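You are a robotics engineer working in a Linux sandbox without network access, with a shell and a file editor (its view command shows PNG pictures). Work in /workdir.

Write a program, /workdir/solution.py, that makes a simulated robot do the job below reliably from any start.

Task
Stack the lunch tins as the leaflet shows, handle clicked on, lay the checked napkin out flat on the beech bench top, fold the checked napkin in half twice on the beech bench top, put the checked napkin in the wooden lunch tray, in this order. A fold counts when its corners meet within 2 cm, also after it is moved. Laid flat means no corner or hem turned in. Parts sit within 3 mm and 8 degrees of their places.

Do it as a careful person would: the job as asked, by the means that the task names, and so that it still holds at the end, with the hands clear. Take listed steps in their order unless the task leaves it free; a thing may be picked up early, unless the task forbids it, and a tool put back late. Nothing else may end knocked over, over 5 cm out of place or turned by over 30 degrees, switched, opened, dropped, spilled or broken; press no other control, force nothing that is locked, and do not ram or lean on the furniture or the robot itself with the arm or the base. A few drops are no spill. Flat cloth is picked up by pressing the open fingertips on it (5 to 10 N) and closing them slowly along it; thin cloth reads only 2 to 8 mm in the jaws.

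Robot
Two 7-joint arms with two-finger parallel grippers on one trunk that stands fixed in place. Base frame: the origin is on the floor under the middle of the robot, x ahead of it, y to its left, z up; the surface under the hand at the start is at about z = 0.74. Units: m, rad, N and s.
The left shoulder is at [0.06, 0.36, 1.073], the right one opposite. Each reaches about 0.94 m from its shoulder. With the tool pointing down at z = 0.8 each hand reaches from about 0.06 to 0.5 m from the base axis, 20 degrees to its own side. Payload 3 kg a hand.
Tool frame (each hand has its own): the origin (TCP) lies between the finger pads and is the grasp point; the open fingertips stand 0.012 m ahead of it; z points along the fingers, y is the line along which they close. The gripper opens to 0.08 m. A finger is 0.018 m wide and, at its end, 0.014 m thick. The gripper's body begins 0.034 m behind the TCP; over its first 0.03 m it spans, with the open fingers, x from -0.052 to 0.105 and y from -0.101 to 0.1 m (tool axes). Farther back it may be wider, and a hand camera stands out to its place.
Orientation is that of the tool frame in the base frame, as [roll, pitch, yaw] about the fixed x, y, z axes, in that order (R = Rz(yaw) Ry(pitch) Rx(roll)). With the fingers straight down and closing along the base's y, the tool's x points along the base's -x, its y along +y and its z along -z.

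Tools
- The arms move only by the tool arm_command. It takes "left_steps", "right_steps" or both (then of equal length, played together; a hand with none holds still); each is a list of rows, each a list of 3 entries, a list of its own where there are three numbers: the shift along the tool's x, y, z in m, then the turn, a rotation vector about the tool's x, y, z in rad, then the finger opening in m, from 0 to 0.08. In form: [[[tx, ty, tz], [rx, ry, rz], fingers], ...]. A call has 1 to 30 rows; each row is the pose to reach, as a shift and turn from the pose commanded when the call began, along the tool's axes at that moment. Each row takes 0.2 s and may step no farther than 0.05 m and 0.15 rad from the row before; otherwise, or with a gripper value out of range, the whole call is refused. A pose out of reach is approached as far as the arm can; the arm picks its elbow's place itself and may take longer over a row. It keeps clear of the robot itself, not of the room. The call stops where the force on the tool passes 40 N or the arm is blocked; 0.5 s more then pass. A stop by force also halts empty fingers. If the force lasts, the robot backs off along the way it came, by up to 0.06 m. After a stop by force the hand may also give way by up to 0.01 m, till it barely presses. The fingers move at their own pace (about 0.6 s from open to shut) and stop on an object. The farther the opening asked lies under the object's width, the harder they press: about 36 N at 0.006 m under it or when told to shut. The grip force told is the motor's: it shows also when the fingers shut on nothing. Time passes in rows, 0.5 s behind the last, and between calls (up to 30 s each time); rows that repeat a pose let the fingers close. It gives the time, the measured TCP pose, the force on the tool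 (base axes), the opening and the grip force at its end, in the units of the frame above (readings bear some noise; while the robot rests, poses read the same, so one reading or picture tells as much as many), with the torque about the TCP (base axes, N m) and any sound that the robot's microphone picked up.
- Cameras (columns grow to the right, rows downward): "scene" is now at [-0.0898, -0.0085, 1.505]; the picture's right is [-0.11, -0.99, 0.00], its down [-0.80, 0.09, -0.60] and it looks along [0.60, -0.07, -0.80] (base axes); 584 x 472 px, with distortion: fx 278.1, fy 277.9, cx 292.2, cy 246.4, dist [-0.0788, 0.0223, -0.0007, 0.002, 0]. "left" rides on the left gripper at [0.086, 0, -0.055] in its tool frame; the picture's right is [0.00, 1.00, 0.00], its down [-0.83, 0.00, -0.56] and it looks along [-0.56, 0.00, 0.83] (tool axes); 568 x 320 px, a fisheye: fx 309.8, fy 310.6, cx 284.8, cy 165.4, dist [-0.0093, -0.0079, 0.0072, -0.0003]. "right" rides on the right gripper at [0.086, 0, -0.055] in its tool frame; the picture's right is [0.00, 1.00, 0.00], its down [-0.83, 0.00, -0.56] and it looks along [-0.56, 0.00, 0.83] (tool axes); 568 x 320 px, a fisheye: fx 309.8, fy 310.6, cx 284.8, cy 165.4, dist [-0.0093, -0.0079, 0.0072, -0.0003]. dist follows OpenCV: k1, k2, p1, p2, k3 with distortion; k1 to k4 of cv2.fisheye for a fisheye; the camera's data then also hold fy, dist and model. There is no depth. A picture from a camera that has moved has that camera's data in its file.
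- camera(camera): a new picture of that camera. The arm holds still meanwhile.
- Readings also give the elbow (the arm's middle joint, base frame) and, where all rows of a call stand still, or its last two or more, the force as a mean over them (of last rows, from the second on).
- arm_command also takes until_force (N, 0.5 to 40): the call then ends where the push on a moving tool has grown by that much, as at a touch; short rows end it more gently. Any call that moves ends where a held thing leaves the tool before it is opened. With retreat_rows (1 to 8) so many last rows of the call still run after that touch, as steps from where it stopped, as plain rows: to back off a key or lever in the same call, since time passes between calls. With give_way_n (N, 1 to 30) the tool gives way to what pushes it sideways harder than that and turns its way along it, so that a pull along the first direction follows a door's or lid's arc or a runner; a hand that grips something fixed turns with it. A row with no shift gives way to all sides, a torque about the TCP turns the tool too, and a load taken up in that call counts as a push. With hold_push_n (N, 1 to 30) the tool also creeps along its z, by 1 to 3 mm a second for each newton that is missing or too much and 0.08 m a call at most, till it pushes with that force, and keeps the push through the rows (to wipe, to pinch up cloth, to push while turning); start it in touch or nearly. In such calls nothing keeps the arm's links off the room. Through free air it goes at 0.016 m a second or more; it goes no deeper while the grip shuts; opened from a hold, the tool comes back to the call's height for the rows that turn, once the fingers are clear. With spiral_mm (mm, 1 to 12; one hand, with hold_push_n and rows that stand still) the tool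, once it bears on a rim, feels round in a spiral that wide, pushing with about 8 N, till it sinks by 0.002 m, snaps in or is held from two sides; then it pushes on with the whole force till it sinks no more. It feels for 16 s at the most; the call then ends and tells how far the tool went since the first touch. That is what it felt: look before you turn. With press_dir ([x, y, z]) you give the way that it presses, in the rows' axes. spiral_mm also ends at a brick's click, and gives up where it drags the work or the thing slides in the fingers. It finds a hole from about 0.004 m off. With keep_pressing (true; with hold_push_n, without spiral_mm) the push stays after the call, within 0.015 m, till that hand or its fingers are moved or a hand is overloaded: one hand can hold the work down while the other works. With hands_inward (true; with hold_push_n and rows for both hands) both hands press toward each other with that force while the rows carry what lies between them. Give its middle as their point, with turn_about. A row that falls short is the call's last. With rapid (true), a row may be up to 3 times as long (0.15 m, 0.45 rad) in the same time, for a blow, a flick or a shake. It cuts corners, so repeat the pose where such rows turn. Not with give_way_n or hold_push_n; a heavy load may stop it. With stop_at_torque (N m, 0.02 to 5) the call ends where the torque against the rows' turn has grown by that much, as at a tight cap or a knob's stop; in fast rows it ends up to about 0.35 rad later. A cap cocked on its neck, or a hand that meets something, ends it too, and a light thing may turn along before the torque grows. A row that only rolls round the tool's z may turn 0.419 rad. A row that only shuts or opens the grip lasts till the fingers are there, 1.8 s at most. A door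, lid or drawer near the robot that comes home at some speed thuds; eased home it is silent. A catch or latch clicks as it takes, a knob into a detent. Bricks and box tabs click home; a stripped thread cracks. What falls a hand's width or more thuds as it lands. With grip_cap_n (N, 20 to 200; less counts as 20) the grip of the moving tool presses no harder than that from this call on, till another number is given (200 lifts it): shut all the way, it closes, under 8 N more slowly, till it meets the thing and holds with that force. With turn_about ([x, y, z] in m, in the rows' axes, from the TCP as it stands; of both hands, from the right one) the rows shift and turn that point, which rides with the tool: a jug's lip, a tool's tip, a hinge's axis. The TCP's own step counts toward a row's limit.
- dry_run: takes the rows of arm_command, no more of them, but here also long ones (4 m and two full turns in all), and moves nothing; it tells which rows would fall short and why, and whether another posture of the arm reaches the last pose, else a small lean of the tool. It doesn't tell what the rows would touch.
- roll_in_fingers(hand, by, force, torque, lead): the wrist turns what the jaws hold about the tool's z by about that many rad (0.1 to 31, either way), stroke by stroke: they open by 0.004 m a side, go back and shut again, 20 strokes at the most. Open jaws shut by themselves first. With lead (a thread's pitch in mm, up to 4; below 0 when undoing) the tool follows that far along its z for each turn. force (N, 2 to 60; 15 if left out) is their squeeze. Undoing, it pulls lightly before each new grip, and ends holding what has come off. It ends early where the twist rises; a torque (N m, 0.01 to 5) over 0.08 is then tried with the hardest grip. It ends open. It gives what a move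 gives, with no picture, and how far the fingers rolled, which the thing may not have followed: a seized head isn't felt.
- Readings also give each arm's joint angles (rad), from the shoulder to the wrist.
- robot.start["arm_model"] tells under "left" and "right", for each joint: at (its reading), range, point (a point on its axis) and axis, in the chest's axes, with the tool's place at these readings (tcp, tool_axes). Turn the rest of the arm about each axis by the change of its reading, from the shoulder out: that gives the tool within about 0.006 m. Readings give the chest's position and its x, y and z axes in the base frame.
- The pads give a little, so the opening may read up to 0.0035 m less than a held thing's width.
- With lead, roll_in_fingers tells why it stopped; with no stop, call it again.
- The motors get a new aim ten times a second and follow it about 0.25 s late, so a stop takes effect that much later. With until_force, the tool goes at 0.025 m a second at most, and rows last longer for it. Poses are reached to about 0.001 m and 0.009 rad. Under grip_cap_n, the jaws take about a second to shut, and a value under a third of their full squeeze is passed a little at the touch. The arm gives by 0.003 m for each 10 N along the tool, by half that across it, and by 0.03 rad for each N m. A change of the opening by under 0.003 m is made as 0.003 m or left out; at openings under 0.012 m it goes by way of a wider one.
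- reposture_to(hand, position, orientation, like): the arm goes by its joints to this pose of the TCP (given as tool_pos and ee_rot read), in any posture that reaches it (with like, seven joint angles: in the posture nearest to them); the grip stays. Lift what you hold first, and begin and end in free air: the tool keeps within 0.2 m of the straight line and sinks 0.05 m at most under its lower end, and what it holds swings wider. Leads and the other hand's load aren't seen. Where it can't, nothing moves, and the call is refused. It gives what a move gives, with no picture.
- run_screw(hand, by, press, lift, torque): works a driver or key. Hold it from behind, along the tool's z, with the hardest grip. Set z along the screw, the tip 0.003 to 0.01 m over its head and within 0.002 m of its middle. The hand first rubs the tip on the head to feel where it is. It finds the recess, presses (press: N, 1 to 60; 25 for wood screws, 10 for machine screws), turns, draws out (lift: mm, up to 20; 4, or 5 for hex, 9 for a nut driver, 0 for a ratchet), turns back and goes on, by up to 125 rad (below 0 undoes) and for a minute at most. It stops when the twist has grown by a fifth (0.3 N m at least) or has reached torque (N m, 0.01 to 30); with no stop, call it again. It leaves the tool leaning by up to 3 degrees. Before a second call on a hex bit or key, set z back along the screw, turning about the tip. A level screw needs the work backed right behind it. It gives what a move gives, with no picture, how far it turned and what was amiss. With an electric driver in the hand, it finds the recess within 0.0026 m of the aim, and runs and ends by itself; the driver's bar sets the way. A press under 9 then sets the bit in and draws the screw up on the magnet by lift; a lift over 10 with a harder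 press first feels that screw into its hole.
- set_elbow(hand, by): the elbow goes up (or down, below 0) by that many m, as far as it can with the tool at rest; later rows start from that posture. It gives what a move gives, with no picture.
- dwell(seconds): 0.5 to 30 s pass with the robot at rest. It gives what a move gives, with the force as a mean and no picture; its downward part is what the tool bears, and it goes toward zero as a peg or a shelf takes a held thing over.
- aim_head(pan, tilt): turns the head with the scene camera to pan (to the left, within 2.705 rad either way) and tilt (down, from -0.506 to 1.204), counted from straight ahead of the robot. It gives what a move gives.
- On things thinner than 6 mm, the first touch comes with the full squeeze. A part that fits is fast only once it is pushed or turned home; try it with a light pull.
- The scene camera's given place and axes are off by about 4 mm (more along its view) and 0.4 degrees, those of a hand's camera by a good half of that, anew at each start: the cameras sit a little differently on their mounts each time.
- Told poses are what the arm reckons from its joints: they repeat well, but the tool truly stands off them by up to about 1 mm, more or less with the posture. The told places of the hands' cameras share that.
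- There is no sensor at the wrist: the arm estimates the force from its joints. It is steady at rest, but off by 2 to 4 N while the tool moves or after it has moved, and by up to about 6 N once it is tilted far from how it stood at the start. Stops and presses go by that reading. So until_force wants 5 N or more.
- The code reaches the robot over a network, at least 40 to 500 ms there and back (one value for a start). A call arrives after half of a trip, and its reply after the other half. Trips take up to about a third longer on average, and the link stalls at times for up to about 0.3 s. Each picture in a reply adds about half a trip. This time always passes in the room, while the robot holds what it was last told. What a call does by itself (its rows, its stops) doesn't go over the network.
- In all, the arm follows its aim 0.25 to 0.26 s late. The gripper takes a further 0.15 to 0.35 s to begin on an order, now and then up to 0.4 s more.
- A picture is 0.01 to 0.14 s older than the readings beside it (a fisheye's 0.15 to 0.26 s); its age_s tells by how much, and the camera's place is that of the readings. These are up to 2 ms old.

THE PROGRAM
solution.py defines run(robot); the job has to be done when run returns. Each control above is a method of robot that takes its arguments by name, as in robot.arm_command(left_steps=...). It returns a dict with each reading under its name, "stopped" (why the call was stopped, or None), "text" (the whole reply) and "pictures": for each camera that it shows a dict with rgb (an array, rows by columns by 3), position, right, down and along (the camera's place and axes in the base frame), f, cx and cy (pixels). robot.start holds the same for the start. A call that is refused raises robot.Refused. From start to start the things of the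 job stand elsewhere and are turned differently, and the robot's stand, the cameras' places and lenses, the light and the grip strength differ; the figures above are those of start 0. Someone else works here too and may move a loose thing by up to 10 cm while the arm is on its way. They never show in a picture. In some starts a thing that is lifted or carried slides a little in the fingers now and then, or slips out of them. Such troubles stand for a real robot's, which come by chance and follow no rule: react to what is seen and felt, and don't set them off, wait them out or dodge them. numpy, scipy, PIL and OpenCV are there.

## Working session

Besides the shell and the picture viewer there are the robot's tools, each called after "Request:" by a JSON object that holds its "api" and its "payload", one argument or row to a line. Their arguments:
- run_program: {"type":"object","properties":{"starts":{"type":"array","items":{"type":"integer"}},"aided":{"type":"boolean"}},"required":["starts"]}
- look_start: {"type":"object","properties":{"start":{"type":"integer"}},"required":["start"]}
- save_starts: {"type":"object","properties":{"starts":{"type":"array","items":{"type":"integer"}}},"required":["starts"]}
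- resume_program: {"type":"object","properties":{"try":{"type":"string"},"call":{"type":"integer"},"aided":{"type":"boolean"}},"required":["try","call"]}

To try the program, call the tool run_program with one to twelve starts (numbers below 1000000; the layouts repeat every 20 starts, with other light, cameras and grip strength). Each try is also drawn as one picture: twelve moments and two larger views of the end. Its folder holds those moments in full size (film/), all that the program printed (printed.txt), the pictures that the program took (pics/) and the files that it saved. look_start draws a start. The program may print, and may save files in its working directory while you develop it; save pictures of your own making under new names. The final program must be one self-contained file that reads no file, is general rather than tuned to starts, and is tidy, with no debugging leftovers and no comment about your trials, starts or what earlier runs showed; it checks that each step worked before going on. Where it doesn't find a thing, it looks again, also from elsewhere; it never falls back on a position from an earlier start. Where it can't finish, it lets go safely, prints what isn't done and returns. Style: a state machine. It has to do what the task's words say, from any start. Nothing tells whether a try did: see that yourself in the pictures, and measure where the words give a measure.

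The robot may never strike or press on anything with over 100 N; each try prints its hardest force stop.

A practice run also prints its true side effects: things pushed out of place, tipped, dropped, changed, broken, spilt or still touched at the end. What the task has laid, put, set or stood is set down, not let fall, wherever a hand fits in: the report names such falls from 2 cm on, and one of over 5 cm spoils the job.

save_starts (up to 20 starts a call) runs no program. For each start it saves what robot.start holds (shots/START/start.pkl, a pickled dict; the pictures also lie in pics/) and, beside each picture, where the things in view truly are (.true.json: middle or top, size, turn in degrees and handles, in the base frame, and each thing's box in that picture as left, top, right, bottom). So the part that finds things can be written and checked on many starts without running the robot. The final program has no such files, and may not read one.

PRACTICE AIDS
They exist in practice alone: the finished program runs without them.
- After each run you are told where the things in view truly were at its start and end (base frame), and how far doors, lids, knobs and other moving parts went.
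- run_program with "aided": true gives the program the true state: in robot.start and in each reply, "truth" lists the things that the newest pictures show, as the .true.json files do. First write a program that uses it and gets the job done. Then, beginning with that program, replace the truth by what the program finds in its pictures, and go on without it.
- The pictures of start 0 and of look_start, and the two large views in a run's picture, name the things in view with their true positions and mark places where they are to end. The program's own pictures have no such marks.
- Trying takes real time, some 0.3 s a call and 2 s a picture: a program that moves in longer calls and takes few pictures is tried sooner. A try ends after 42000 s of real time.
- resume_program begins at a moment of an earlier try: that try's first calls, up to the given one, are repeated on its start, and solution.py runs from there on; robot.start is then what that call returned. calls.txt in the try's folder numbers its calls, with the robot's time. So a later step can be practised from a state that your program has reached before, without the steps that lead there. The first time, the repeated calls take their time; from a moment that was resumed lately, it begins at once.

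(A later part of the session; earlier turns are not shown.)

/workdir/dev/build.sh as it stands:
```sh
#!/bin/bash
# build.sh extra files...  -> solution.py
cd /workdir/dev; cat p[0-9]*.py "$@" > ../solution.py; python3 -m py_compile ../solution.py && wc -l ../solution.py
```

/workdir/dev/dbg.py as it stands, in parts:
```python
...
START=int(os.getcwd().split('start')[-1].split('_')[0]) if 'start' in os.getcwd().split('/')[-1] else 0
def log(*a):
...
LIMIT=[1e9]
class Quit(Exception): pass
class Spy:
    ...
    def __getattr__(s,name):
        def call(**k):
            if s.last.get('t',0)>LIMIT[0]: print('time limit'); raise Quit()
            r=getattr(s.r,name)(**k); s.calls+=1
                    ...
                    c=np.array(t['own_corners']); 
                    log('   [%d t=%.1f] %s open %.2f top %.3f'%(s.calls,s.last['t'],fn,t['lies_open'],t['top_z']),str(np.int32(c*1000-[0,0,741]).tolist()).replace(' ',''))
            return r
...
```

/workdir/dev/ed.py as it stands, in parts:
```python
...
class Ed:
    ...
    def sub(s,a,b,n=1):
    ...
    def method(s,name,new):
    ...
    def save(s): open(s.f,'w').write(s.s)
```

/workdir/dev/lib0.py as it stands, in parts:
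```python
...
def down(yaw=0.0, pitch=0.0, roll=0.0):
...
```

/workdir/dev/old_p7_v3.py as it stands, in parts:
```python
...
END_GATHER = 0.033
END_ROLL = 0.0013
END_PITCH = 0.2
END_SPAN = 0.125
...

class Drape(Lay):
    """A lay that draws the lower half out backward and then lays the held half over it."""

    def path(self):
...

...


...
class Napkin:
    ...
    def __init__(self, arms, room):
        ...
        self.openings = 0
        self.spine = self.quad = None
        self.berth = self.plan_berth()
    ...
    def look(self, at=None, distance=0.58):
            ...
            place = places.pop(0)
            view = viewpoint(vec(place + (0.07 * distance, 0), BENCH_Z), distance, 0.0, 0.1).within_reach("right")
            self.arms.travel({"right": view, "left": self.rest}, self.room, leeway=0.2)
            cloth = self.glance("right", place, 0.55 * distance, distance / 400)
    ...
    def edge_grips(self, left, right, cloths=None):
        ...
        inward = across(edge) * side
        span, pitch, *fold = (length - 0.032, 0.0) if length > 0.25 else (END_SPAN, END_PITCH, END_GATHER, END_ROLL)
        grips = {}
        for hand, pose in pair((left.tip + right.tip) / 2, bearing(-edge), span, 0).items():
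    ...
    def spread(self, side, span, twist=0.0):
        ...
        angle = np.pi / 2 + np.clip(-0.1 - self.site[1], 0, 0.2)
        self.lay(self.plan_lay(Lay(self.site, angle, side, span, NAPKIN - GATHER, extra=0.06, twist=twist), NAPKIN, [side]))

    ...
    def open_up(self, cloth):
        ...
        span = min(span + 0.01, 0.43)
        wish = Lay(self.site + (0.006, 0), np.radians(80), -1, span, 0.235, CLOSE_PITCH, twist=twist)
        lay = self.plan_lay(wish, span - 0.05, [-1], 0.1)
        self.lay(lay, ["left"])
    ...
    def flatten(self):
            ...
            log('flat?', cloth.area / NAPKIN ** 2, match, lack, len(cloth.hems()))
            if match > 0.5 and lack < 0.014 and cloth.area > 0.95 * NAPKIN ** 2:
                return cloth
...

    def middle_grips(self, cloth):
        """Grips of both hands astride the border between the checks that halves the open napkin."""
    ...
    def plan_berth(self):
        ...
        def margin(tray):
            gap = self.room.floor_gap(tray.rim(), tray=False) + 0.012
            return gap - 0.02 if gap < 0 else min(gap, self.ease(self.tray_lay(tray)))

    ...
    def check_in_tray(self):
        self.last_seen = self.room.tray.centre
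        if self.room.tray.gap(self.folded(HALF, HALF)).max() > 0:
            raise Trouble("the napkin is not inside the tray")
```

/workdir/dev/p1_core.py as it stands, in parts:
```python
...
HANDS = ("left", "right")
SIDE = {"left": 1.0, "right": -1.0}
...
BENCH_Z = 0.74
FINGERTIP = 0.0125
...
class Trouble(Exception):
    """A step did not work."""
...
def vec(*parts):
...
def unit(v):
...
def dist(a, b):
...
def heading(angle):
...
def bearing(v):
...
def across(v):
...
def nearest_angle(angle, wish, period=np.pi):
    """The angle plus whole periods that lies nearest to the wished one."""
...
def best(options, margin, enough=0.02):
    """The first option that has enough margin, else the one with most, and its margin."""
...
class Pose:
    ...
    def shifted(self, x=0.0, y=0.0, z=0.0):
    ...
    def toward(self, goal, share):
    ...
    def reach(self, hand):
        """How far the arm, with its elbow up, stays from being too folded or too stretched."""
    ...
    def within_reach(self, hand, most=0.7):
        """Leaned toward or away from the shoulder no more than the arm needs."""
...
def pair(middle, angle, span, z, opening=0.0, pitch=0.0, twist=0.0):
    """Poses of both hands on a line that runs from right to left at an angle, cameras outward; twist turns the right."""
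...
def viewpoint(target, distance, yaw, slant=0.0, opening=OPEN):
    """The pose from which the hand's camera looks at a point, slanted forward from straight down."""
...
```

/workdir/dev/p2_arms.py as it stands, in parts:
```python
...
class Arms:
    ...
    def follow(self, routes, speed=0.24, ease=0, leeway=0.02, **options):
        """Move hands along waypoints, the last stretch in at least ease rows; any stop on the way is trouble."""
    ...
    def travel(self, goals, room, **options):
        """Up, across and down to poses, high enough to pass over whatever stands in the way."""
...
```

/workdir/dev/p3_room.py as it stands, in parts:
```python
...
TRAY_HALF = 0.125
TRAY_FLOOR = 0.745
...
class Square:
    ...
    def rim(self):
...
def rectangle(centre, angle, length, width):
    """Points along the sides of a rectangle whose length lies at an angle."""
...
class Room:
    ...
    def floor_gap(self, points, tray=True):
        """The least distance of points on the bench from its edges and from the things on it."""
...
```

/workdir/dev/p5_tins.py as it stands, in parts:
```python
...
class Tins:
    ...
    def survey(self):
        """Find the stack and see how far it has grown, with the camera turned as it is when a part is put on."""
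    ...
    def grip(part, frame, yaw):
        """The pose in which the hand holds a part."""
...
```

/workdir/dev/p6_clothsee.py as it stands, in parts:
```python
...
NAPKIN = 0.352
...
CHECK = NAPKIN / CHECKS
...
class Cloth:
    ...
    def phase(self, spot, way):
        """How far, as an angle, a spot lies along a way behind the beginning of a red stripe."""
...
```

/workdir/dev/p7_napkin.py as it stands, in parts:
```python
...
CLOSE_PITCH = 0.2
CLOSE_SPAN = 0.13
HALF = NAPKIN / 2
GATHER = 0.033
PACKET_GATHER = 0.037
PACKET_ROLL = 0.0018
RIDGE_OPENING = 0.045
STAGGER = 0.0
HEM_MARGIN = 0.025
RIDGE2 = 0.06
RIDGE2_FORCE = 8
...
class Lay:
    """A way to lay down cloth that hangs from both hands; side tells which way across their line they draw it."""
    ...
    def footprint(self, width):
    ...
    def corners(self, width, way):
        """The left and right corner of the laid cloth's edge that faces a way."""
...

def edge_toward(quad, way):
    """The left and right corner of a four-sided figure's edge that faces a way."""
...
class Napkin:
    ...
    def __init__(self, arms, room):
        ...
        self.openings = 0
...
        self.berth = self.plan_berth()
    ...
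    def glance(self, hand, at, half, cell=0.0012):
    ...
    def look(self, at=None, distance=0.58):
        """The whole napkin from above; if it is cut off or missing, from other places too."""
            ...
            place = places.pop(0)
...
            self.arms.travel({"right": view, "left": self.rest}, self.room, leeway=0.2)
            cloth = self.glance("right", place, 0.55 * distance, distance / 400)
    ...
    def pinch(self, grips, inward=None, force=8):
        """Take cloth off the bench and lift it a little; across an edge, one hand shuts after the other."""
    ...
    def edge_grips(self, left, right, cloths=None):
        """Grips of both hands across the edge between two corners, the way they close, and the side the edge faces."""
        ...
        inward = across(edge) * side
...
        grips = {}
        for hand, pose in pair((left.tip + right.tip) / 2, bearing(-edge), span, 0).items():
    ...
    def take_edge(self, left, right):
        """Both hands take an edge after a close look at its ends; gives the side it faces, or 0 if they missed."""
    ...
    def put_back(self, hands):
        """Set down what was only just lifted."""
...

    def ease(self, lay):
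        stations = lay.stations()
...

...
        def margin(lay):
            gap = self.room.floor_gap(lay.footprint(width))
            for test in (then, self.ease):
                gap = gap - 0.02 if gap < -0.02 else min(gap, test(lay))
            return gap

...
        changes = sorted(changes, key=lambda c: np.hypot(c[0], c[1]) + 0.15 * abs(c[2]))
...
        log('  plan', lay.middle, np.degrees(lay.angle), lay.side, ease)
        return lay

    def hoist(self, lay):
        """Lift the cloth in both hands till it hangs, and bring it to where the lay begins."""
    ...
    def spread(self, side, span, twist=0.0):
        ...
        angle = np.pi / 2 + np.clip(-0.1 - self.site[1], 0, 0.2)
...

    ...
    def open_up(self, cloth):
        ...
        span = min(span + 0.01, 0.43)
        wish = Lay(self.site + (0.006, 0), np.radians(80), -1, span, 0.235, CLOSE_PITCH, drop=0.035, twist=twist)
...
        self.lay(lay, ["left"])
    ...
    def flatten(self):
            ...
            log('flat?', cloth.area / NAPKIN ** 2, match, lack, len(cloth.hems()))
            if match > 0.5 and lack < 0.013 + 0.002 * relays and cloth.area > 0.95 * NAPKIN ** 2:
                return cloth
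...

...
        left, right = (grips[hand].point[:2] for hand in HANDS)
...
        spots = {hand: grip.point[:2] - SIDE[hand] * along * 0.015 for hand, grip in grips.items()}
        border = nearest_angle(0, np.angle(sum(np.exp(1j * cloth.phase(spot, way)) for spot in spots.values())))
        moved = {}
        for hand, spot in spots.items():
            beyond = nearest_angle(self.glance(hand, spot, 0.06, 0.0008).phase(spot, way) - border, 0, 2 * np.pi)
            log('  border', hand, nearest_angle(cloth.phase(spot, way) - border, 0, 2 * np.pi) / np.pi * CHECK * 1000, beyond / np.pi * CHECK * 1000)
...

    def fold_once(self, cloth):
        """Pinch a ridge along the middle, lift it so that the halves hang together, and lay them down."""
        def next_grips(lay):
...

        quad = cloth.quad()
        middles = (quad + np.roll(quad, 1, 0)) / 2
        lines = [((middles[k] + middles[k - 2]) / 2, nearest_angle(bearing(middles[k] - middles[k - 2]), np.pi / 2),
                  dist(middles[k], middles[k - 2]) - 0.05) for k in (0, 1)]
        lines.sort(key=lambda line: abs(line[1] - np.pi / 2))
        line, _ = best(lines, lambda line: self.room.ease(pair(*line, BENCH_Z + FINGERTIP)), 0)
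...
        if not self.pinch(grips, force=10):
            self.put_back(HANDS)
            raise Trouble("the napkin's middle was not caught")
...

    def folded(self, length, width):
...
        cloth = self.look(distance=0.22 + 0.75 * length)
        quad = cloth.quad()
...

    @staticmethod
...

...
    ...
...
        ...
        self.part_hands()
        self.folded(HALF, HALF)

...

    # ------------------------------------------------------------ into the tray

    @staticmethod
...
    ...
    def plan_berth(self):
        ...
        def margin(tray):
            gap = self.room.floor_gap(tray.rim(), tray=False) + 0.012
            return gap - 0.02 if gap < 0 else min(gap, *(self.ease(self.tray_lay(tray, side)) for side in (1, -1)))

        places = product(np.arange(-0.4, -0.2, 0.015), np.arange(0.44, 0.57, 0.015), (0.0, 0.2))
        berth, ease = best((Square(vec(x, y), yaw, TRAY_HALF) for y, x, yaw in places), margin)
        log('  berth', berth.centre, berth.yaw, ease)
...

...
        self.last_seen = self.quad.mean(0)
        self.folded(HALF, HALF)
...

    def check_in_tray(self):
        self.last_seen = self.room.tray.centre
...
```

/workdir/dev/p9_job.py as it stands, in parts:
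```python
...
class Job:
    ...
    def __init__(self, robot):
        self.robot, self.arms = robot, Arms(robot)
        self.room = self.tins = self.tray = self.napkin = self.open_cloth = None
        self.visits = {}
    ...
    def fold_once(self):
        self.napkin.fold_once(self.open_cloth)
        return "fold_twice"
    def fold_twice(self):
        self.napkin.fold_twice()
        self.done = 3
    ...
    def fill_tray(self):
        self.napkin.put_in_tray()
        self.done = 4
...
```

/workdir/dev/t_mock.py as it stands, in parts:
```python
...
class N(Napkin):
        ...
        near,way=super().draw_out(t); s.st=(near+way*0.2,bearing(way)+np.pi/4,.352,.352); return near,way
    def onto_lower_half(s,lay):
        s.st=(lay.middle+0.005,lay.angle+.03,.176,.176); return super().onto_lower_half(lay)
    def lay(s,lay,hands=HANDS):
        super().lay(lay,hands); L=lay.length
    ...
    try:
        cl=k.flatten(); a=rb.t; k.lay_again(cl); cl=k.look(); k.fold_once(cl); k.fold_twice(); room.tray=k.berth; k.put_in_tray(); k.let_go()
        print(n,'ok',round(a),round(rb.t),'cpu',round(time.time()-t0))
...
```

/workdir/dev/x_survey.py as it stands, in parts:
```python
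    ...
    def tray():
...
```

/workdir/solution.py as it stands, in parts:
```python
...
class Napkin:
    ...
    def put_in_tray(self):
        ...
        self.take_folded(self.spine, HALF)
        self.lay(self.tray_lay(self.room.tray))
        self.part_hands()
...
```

```bash
cd /workdir/dev
python3 - <<'E'
from ed import Ed
import re
e=Ed('p7_napkin.py')
i,j=e.s.index('class Drape(Lay):'),e.s.index('def edge_toward')
e.s=e.s[:i]+e.s[j:]
e.sub('self.spine = self.quad = None','self.folds = self.quad = None')
e.sub('''            view = viewpoint(vec(place + (0.07 * distance, 0), BENCH_Z), distance, 0.0, 0.1).within_reach("right")
''','''            views = (viewpoint(vec(place + (0.04 * distance, 0), BENCH_Z), distance, 0.0, slant)
                     for slant in (0.1, 0.2, 0.0, 0.3, 0.4, -0.1, 0.5))
            view, _ = best(views, lambda pose: pose.reach("right"), 0.01)
''')
e.sub('''        span, pitch, *fold = (length - 0.032, 0.0) if length > 0.25 else (END_SPAN, END_PITCH, END_GATHER, END_ROLL)
''','''        span, pitch, *fold = (length - 0.032, 0.0) if length > 0.25 else (CLOSE_SPAN, CLOSE_PITCH, PACKET_GATHER, PACKET_ROLL)
''')
e.method('ease','''
    def ease(self, lay):
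        stations = lay.stations()
        between = {hand: stations[2][hand].toward(stations[1][hand], 0.15) for hand in HANDS}
        return min(self.room.ease(poses) for poses in stations + [between]) + 0.005
''')
e.method('plan_lay','''
    def plan_lay(self, wishes, width, leeway=0.3, step=0.02, then=lambda lay: 1):
        """The lay nearest to a wished one that suits both arms and what follows, with the cloth on the free bench."""
        def margin(lay):
            gap = self.room.floor_gap(lay.footprint(width))
            for test in (then, self.ease):
                gap = gap - 0.02 if gap < -0.02 else min(gap, test(lay))
            return gap

        changes = product(np.arange(-4, 5) * step, np.arange(-4, 5) * step, np.arange(-2, 3) * leeway / 2)
        changes = sorted(changes, key=lambda c: np.hypot(c[0], c[1]) + 0.15 * abs(c[2]))
        lay, ease = best((replace(wish, middle=wish.middle + (x, y), angle=wish.angle + twist)
                          for x, y, twist in changes for wish in wishes), margin)
        log('  plan', lay.middle, np.degrees(lay.angle), lay.side, ease)
        return lay
''')
e.sub('''self.lay(self.plan_lay(Lay(self.site, angle, side, span, NAPKIN - GATHER, extra=0.06, twist=twist), NAPKIN, [side]))''',
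'''self.lay(self.plan_lay([Lay(self.site, angle, side, span, NAPKIN - GATHER, extra=0.06, drop=0.018, twist=twist)], NAPKIN))''')
e.sub('''span, 0.235, CLOSE_PITCH, twist=twist)
        lay = self.plan_lay(wish, span - 0.05, [-1], 0.1)''','''span, 0.235, CLOSE_PITCH, drop=0.035, twist=twist)
        lay = self.plan_lay([wish], span - 0.05, 0.1)''')
e.sub('''            if match > 0.5 and lack < 0.014 and''','''            if match > 0.5 and lack < 0.013 + 0.002 * relays and''')
i,j=e.s.index('    def middle_grips'),e.s.index('    # ------------------------------------------------------------ into the tray')
e.s=e.s[:i]+'''    def astride(self, cloth, grips):
        """The grips moved, after a close look, onto the border between the checks that halves the cloth."""
        left, right = (grips[hand].point[:2] for hand in HANDS)
        along = unit(left - right)
        way = across(along)
        self.arms.travel({hand: grip.shifted(*SIDE[hand] * along * 0.01, 0.1) for hand, grip in grips.items()}, self.room)
        spots = {hand: grip.point[:2] - SIDE[hand] * along * 0.015 for hand, grip in grips.items()}
        border = nearest_angle(0, np.angle(sum(np.exp(1j * cloth.phase(spot, way)) for spot in spots.values())))
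        moved = {}
        for hand, spot in spots.items():
            beyond = nearest_angle(self.glance(hand, spot, 0.06, 0.0008).phase(spot, way) - border, 0, 2 * np.pi)
            log('  border', hand, nearest_angle(cloth.phase(spot, way) - border, 0, 2 * np.pi) / np.pi * CHECK * 1000, beyond / np.pi * CHECK * 1000)
            moved[hand] = grips[hand].shifted(*-way * CHECK * beyond / np.pi)
        return moved

    def fold_once(self, cloth):
        """Pinch a ridge along the middle, lift it so that the halves hang together, and lay them down."""
        def next_grips(lay):
            return self.room.ease(self.crosswise(lay.middle, lay.way, HALF))

        quad = cloth.quad()
        middles = (quad + np.roll(quad, 1, 0)) / 2
        lines = [((middles[k] + middles[k - 2]) / 2, nearest_angle(bearing(middles[k] - middles[k - 2]), np.pi / 2),
                  dist(middles[k], middles[k - 2]) - 0.05) for k in (0, 1)]
        lines.sort(key=lambda line: abs(line[1] - np.pi / 2))
        line, _ = best(lines, lambda line: self.room.ease(pair(*line, BENCH_Z + FINGERTIP)), 0)
        wishes = [Lay(self.site, np.radians(angle), side, line[2], 0.155, extra=0.07) for angle in (150, 30) for side in (1, -1)]
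        lay = self.plan_lay(wishes, NAPKIN, 0.2, then=next_grips)
        grips = self.astride(cloth, pair(*line, BENCH_Z + FINGERTIP, RIDGE_OPENING))
        grips = {hand: grip.shifted(*-lay.side * across(heading(line[1])) * STAGGER) for hand, grip in grips.items()}
        if not self.pinch(grips, force=10):
            self.put_back(HANDS)
            raise Trouble("the napkin's middle was not caught")
        self.lay(lay)
        self.folds = [lay.way]
        return self.folded(NAPKIN, HALF)

    def folded(self, length, width):
        """The folded napkin from above; it has to be neat and of that size."""
        cloth = self.look(distance=0.22 + 0.75 * length)
        quad = cloth.quad()
        if quad is not None:
            if dist(quad[0], quad[1]) < dist(quad[1], quad[2]):
                quad = np.roll(quad, 1, 0)
            excess = np.linalg.norm(quad - np.roll(quad, -1, 0), axis=1) - (length, width, length, width)
            log('folded', np.int32(excess * 1000), cloth.area / (length * width))
            if -0.03 < excess.min() and excess.max() < 0.04 and cloth.area > 0.8 * length * width:
                self.quad = quad
                return cloth
        raise Trouble("the fold is not neat")

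    @staticmethod
    def crosswise(middle, to_spine, width):
        """Grips of both hands on the line across the middle of the napkin that is folded once."""
        return pair(middle + to_spine * (HEM_MARGIN - 0.025) / 2, nearest_angle(bearing(to_spine), np.pi / 2),
                    width - 0.025 - HEM_MARGIN, BENCH_Z + FINGERTIP, RIDGE2, CLOSE_PITCH)

    def plan_packet(self, sides, to_left):
        """Where to lay the twice folded napkin, so that both its folds can be taken with the tray alongside."""
        later = replace(self.room, tray=self.berth)

        def beside_tray(lay):
            edges = (self.edge_grips(*lay.corners(HALF, way))[0] for way in (lay.way, to_left * heading(lay.angle)))
            return min(self.berth.gap(rectangle(lay.middle, lay.angle, HALF, HALF)).min() - 0.005, *map(later.ease, edges))

        wishes = [Lay(self.site + (-0.02, 0.08), np.radians(angle), side, self.span(), 0.143, CLOSE_PITCH, 0.1)
                  for angle in (130, 40) for side in sides]
        return self.plan_lay(wishes, HALF, 0.15, 0.025, beside_tray)

    def span(self):
        return dist(*(self.arms.pose[hand].point for hand in HANDS))

    def hands_along(self, way):
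        """1 if the left hand stands farther that way than the right, else -1."""
        return np.sign((self.arms.pose["left"].point - self.arms.pose["right"].point)[:2] @ way)

    def lay_packet(self, lay, held, to_left):
        """Lay down the twice folded napkin that hangs by one of its folds, and note where both folds then face."""
        self.lay(lay)
        self.folds = [lay.way if fold == held else to_left * heading(lay.angle) for fold in (0, 1)]
        self.part_hands()
        self.folded(HALF, HALF)

    def fold_twice(self, cloth):
        """The same across the middle of the strip."""
        middles = (self.quad + np.roll(self.quad, -1, 0))[::2] / 2
        to_spine = unit(middles[0] - middles[1])
        to_spine *= np.sign(to_spine @ self.folds[0])
        grips = self.astride(cloth, self.crosswise(middles.mean(0), to_spine, dist(*middles)))
        if not self.pinch(grips, force=RIDGE2_FORCE):
            self.put_back(HANDS)
            raise Trouble("the napkin's middle was not caught")
        to_left = self.hands_along(to_spine)
        self.lay_packet(self.plan_packet((1, -1), to_left), 1, to_left)

    def take_fold(self, fold):
        """Both hands take the napkin by its first (0) or second (1) fold; gives the side that this faces."""
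        for _ in range(3):
            side = self.take_edge(*edge_toward(self.quad, self.folds[fold]))
            if side:
                return side, self.hands_along(self.folds[1 - fold])
            self.part_hands()
            self.folded(HALF, HALF)
        raise Trouble("the folded napkin was not caught")

    def even_out(self, fold):
        """Let the twice folded napkin hang by a fold, so that its layers fall into place, and lay it down again."""
        side, to_left = self.take_fold(fold)
        self.lay_packet(self.plan_packet([side], to_left), fold, to_left)

    def part_hands(self):
        apart = unit(self.arms.pose["left"].point - self.arms.pose["right"].point)[:2] * 0.04
        self.arms.follow({hand: [self.arms.pose[hand].shifted(*SIDE[hand] * apart, 0.12)] for hand in HANDS}, leeway=0.2)

'''+e.s[j:]
e.method('tray_lay','''
    @staticmethod
    def tray_lay(tray, side=-1):
        """A lay that draws the napkin's lower end in over the rim."""
        return Lay(tray.centre, tray.yaw + np.pi / 2, side, CLOSE_SPAN, 0.14, CLOSE_PITCH, 0.1, floor=TRAY_FLOOR + 0.002)
''')
e.sub('min(gap, self.ease(self.tray_lay(tray)))','min(gap, *(self.ease(self.tray_lay(tray, side)) for side in (1, -1)))')
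e.method('put_in_tray','''
    def put_in_tray(self, fold):
        self.last_seen = self.quad.mean(0)
        self.folded(HALF, HALF)
        side, to_left = self.take_fold(fold)
        self.lay_packet(self.tray_lay(self.room.tray, side), fold, to_left)
''')
e.sub('if self.room.tray.gap(self.folded(HALF, HALF)).max() > 0:','self.folded(HALF, HALF)\n        if self.room.tray.gap(self.quad).max() > 0:')
e.save()
E
grep -n "side = np.sign" -B3 -A3 p7_napkin.py
```

```text
161-    def edge_grips(self, left, right, cloths=None):
162-        """Grips of both hands across the edge between two corners, the way they close, and the side the edge faces."""
163-        edge, length = unit(right.tip - left.tip), dist(right.tip, left.tip)
164:        side = np.sign(across(edge) @ (left.inward + right.inward))
165-        inward = across(edge) * side
166-        span, pitch, *fold = (length - 0.032, 0.0) if length > 0.25 else (CLOSE_SPAN, CLOSE_PITCH, PACKET_GATHER, PACKET_ROLL)
167-        grips = {}
```

```bash
cd /workdir/dev; python3 - <<'E'
from ed import Ed
e=Ed('p9_job.py')
e.sub('self.napkin.fold_once(self.open_cloth)','self.cloth = self.napkin.fold_once(self.cloth)')
e.sub('self.napkin.fold_twice()','self.napkin.fold_twice(self.cloth)')
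e.sub('self.napkin.put_in_tray()','self.napkin.put_in_tray(1)')
e.s=e.s.replace('open_cloth','cloth'); e.save()
e=Ed('t_mock.py')
e.sub('''    def onto_lower_half(s,lay):
        s.st=(lay.middle+0.005,lay.angle+.03,.176,.176); return super().onto_lower_half(lay)
''','')
e.sub('k.fold_once(cl); k.fold_twice(); room.tray=k.berth; k.put_in_tray();','cl=k.fold_once(cl); k.fold_twice(cl); k.even_out(0); k.even_out(1); room.tray=k.berth; k.put_in_tray(n%2);')
e.save()
e=Ed('dbg.py')
e.sub('''log('   [%d t=%.1f] %s open %.2f top %.3f'%(s.calls,s.last['t'],fn,t['lies_open'],t['top_z']),str(np.int32(c*1000-[0,0,741]).tolist()).replace(' ',''))''',
'''line='%s open %.2f top %.3f'%(fn,t['lies_open'],t['top_z'])+' '+str(np.int32(c*1000-[0,0,741]).tolist()).replace(' ','')
                    d=sorted(dist(a,b) for a,b in combinations(c,2))
                    if t['lies_open']<0.56: line+=' S%d'%(d[-1]*1000) if d[-1]<0.12 else ' P%d,%d'%(d[0]*1000,d[1]*1000)
                    if line!=getattr(s,'line',0): log('   [%d t=%.1f] '%(s.calls,s.last['t'])+line)
                    s.line=line''')
e.save()
E
cat > x_all.py <<'E'
class TNapkin(Napkin):
    spy=0
    def press(s,grips,inward=None,force=8):
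        super().press(grips,inward,force)
        if s.spy and 'left' in grips: s.pinched()
    def pinched(s): s.arms.look('scene')
    def hoist(s,lay):
        super().hoist(lay)
        if s.spy:
            s.arms.look('scene')
            if lay.length<0.15: s.hung()
    def hung(s):
        if s.spy==1: s.arms.look('left'); s.arms.look('right'); s.spy=2
class NapJob(Job):
    def stack_tins(s):
        s.tins.survey(); s.robot.cloth=1; s.done=1; s.napkin=TNapkin(s.arms,s.room); return 'park_tray'
    def flatten(s):
        s.napkin.spy=0; r=super().flatten(); s.napkin.spy=1; return r
    def fold_twice(s):
        super().fold_twice()
        for f in (0,0,1) if K&1 else (0,1,0):
            log('REHANG',f); s.napkin.even_out(f)
        return 'fetch_tray'
    def fill_tray(s):
        s.napkin.put_in_tray(K//2%2); raise Quit()
STARTS=[0,1,2,3,5,6,8,10,11,12,16,17]
def run(robot):
    global K,STAGGER,HEM_MARGIN,RIDGE2,RIDGE2_FORCE
    K=STARTS.index(START%20); LIMIT[0]=400
    STAGGER,HEM_MARGIN,RIDGE2,RIDGE2_FORCE=[(0,.025,.06,8),(0.005,.006,.05,8),(0,.016,.05,5)][K%3]
    log('variant',STAGGER,HEM_MARGIN,RIDGE2,RIDGE2_FORCE)
    try: NapJob(Spy(robot)).run()
    except Quit: pass
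E
cp x_all.py x_29.py; git -C /workdir status >/dev/null 2>&1; time python3 t_mock.py 11,8 v 2>&1 | grep -v border | cut -c1-110
```

```text
  berth [0.53, -0.265] 0.2 0.014
flat? 0.233 0.0 0.352 0
  span 0.424
  plan [0.491, -0.204] 85.73 -1 0.015
  plan [0.565, -0.204] 85.073 1 0.019
flat? 0.984 0.993 0.01 4
  plan [0.565, -0.164] 144.27 1 0.037
folded [-3, -3, -2, -2] 0.983
  plan [0.47, -0.009] 35.703 1 0.015
folded [-2, -2, -4, -4] 0.97
  plan [0.495, -0.009] 31.406 1.0 0.006
folded [-3, -3, -4, -4] 0.965
  plan [0.495, -0.009] 121.406 -1.0 0.006
folded [-4, -4, -2, -3] 0.965
folded [-3, -4, -3, -2] 0.967
folded [-4, -4, -2, -3] 0.967
11 ok 67 213 cpu 11
  berth [0.515, -0.235] 0.0 0.021
flat? 0.233 0.0 0.352 0
  span 0.423
  plan [0.578, -0.212] 85.73 -1 0.023
  plan [0.572, -0.192] 96.417 1 0.021
flat? 0.985 0.993 0.01 4
  plan [0.572, -0.192] 105.011 1.0 0.021
  plan [0.572, -0.212] 138.541 1 0.026
folded [-3, -3, -2, -2] 0.984
  plan [0.652, -0.032] 48.594 1 -0.018
folded [-4, -2, -2, -4] 0.967
  plan [0.652, -0.032] 134.297 1.0 -0.016
folded [-4, -4, -2, -2] 0.969
  plan [0.652, -0.032] 48.594 1.0 -0.018
folded [-4, -2, -2, -4] 0.967
folded [-2, -3, -4, -3] 0.969
folded [-1, -2, -2, -3] 0.979
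8 ok 66 244 cpu 7
real	0m18.908s
user	0m18.899s
sys	0m0.116s
```

```bash
cd /workdir/dev; python3 - <<'E'
from ed import Ed
e=Ed('p7_napkin.py')
e.sub('min(gap, *(self.ease(self.tray_lay(tray, side)) for side in (1, -1)))','min(gap, self.ease(self.tray_lay(tray)))')
e.sub('def tray_lay(tray, side=-1):','def tray_lay(tray):').sub('tray.yaw + np.pi / 2, side, CLOSE_SPAN, 0.14, CLOSE_PITCH, 0.1,','tray.yaw + np.pi / 2, -1, CLOSE_SPAN, 0.14, CLOSE_PITCH, 0.09,')
e.sub('self.tray_lay(self.room.tray, side)','self.tray_lay(self.room.tray)')
e.sub('self.plan_packet((1, -1), to_left)','self.plan_packet((-1, 1), to_left)')
e.sub('''        berth, ease = best((Square(vec(x, y), yaw, TRAY_HALF) for y, x, yaw in places), margin)''','''        berth, ease = best((Square(vec(x, y), yaw, TRAY_HALF) for y, x, yaw in places), margin, 0.01)''')
e.save()
E
python3 t_mock.py 0,1,2,3,5,6,8,10,11,12,16,17 v 2>&1 | grep -v "border\|folded\|flat?\|span" | sed -e 's/  plan//' -e 's/, /,/g' | awk '{printf "%s |", $0} /ok|\[.*\x27/{print ""}' | sed -E 's/([0-9]+)\.[0-9]{2,3} (-?1)(\.0)? /\1 \2 /g' | cut -c1-290
```

```text
  berth [0.455,-0.385] 0.0 0.012 | [0.531,-0.128] 82 -1 0.02 | [0.545,-0.148] 109 1 0.022 | [0.545,-0.168] 92 -1 0.02 | [0.565,-0.148] 150.0 1 0.023 | [0.545,-0.043] 130.0 -1 0.021 | [0.545,-0.068] 130.0 -1.0 0.026 | [0.545,-0.068] 31 1 0.022 |0 ok 65 243 cpu 3 |
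  berth [0.455,-0.4] 0.0 0.011 | [0.571,-0.104] 77 -1 0.021 | [0.565,-0.104] 98 1 0.02 | [0.565,-0.104] 98 1 0.022 | [0.565,-0.104] 150.0 1 0.021 | [0.545,-0.024] 130.0 -1 0.033 | [0.545,-0.024] 130.0 -1.0 0.03 | [0.545,-0.024] 35 1 0.023 |1 ok 65 243 cpu 2 |
  berth [0.47,-0.385] 0.0 0.017 | [0.566,-0.22] 82 -1 0.015 | [0.58,-0.12] 112 1 0.005 | [0.58,-0.12] 112 1 0.005 | [0.56,-0.18] 144 1 0.02 | [0.585,-0.045] 35 1 0.015 | [0.56,-0.095] 44 1 0.02 | [0.585,-0.095] 125 -1 0.027 |2 ok 66 245 cpu 10 |
  berth [0.455,-0.4] 0.0 0.011 | [0.571,-0.088] 80.0 -1 0.02 | [0.525,-0.108] 91 1 0.02 | [0.545,-0.128] 91 -1 0.02 | [0.565,-0.128] 150.0 1 0.023 | [0.545,-0.048] 130.0 -1 0.028 | [0.545,-0.048] 130.0 -1.0 0.03 | [0.545,-0.048] 40.0 1.0 0.023 |3 ok 65 244 cpu 2 |
  berth [0.455,-0.4] 0.0 0.011 | [0.551,-0.168] 82 -1 0.02 | [0.525,-0.128] 93 1 0.02 | [0.525,-0.168] 111 1 0.021 | [0.565,-0.168] 144 1 0.021 | [0.545,-0.063] 130.0 -1 0.021 | [0.545,-0.088] 130.0 -1.0 0.021 | [0.545,-0.088] 35 1 0.021 |5 ok 66 245 cpu 3 |
  berth [0.455,-0.4] 0.0 0.011 | [0.571,-0.064] 82 -1 0.021 | [0.565,-0.084] 90.0 1 0.023 | [0.565,-0.064] 90.0 -1.0 0.034 | [0.565,-0.064] 150.0 1 0.025 | [0.545,0.016] 130.0 -1 0.034 | [0.545,0.016] 130.0 -1.0 0.024 | [0.545,0.016] 44 1 0.022 |6 ok 66 246 cpu 2 |
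  berth [0.47,-0.385] 0.0 0.014 | [0.578,-0.212] 85 -1 0.023 | [0.572,-0.192] 96 1 0.021 | [0.572,-0.192] 105 1 0.021 | [0.572,-0.212] 138 1 0.026 | [0.577,-0.057] 44 1 0.021 | [0.527,-0.107] 35 1 0.022 | [0.577,-0.107] 125 -1 0.025 |8 ok 66 245 cpu 4 |
  berth [0.485,-0.295] 0.2 0.012 | [0.511,-0.12] 85 -1 0.018 | [0.605,-0.12] 91 1 0.02 | [0.605,-0.12] 91 1 0.02 | [0.565,-0.12] 150.0 1 0.02 | [0.495,0.035] 130.0 -1 0.021 | [0.52,-0.015] 125 -1 0.021 | [0.495,-0.015] 40.0 1.0 0.02 |10 ok 66 243 cpu 6 |
  berth [0.455,-0.4] 0.0 0.011 | [0.491,-0.204] 85 -1 0.015 | [0.565,-0.204] 85 1 0.019 | [0.565,-0.164] 144 1 0.037 | [0.52,-0.059] 130.0 -1 0.021 | [0.495,-0.059] 130.0 -1.0 0.021 | [0.52,-0.109] 40.0 1.0 0.022 |11 ok 67 214 cpu 5 |
  berth [0.47,-0.385] 0.0 0.014 | [0.578,-0.152] 85 -1 0.021 | [0.572,-0.132] 92 1 0.024 | [0.572,-0.132] 92 1 0.025 | [0.572,-0.152] 150.0 1 0.021 | [0.577,-0.047] 130.0 -1 0.021 | [0.552,-0.047] 40.0 -1.0 0.021 | [0.577,-0.047] 130.0 -1.0 0.021 |12 ok 66 242 cpu 3 |
  berth [0.455,-0.4] 0.0 0.011 | [0.574,-0.208] 85 -1 0.021 | [0.608,-0.208] 96 1 0.021 | [0.568,-0.208] 96 1 0.021 | [0.568,-0.208] 144 1 0.02 | [0.573,-0.053] 31 1 0.017 | [0.623,-0.103] 121 1 0.02 | [0.573,-0.053] 31 1 0.017 |16 ok 66 243 cpu 9 |
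  berth [0.455,-0.385] 0.0 0.014 | [0.574,-0.16] 85 -1 0.022 | [0.568,-0.16] 102 1 0.02 | [0.568,-0.16] 102 1 0.02 | [0.568,-0.16] 144 1 0.034 | [0.573,-0.055] 40.0 1 0.021 | [0.548,-0.08] 44 1 0.023 | [0.573,-0.08] 130.0 -1.0 0.022 |17 ok 65 244 cpu 3 |
```

```bash
cd /workdir; dev/build.sh dbg.py x_all.py; python3 -c "import ast;ast.parse(open('solution.py').read())"
```

```text
1977 ../solution.py
```

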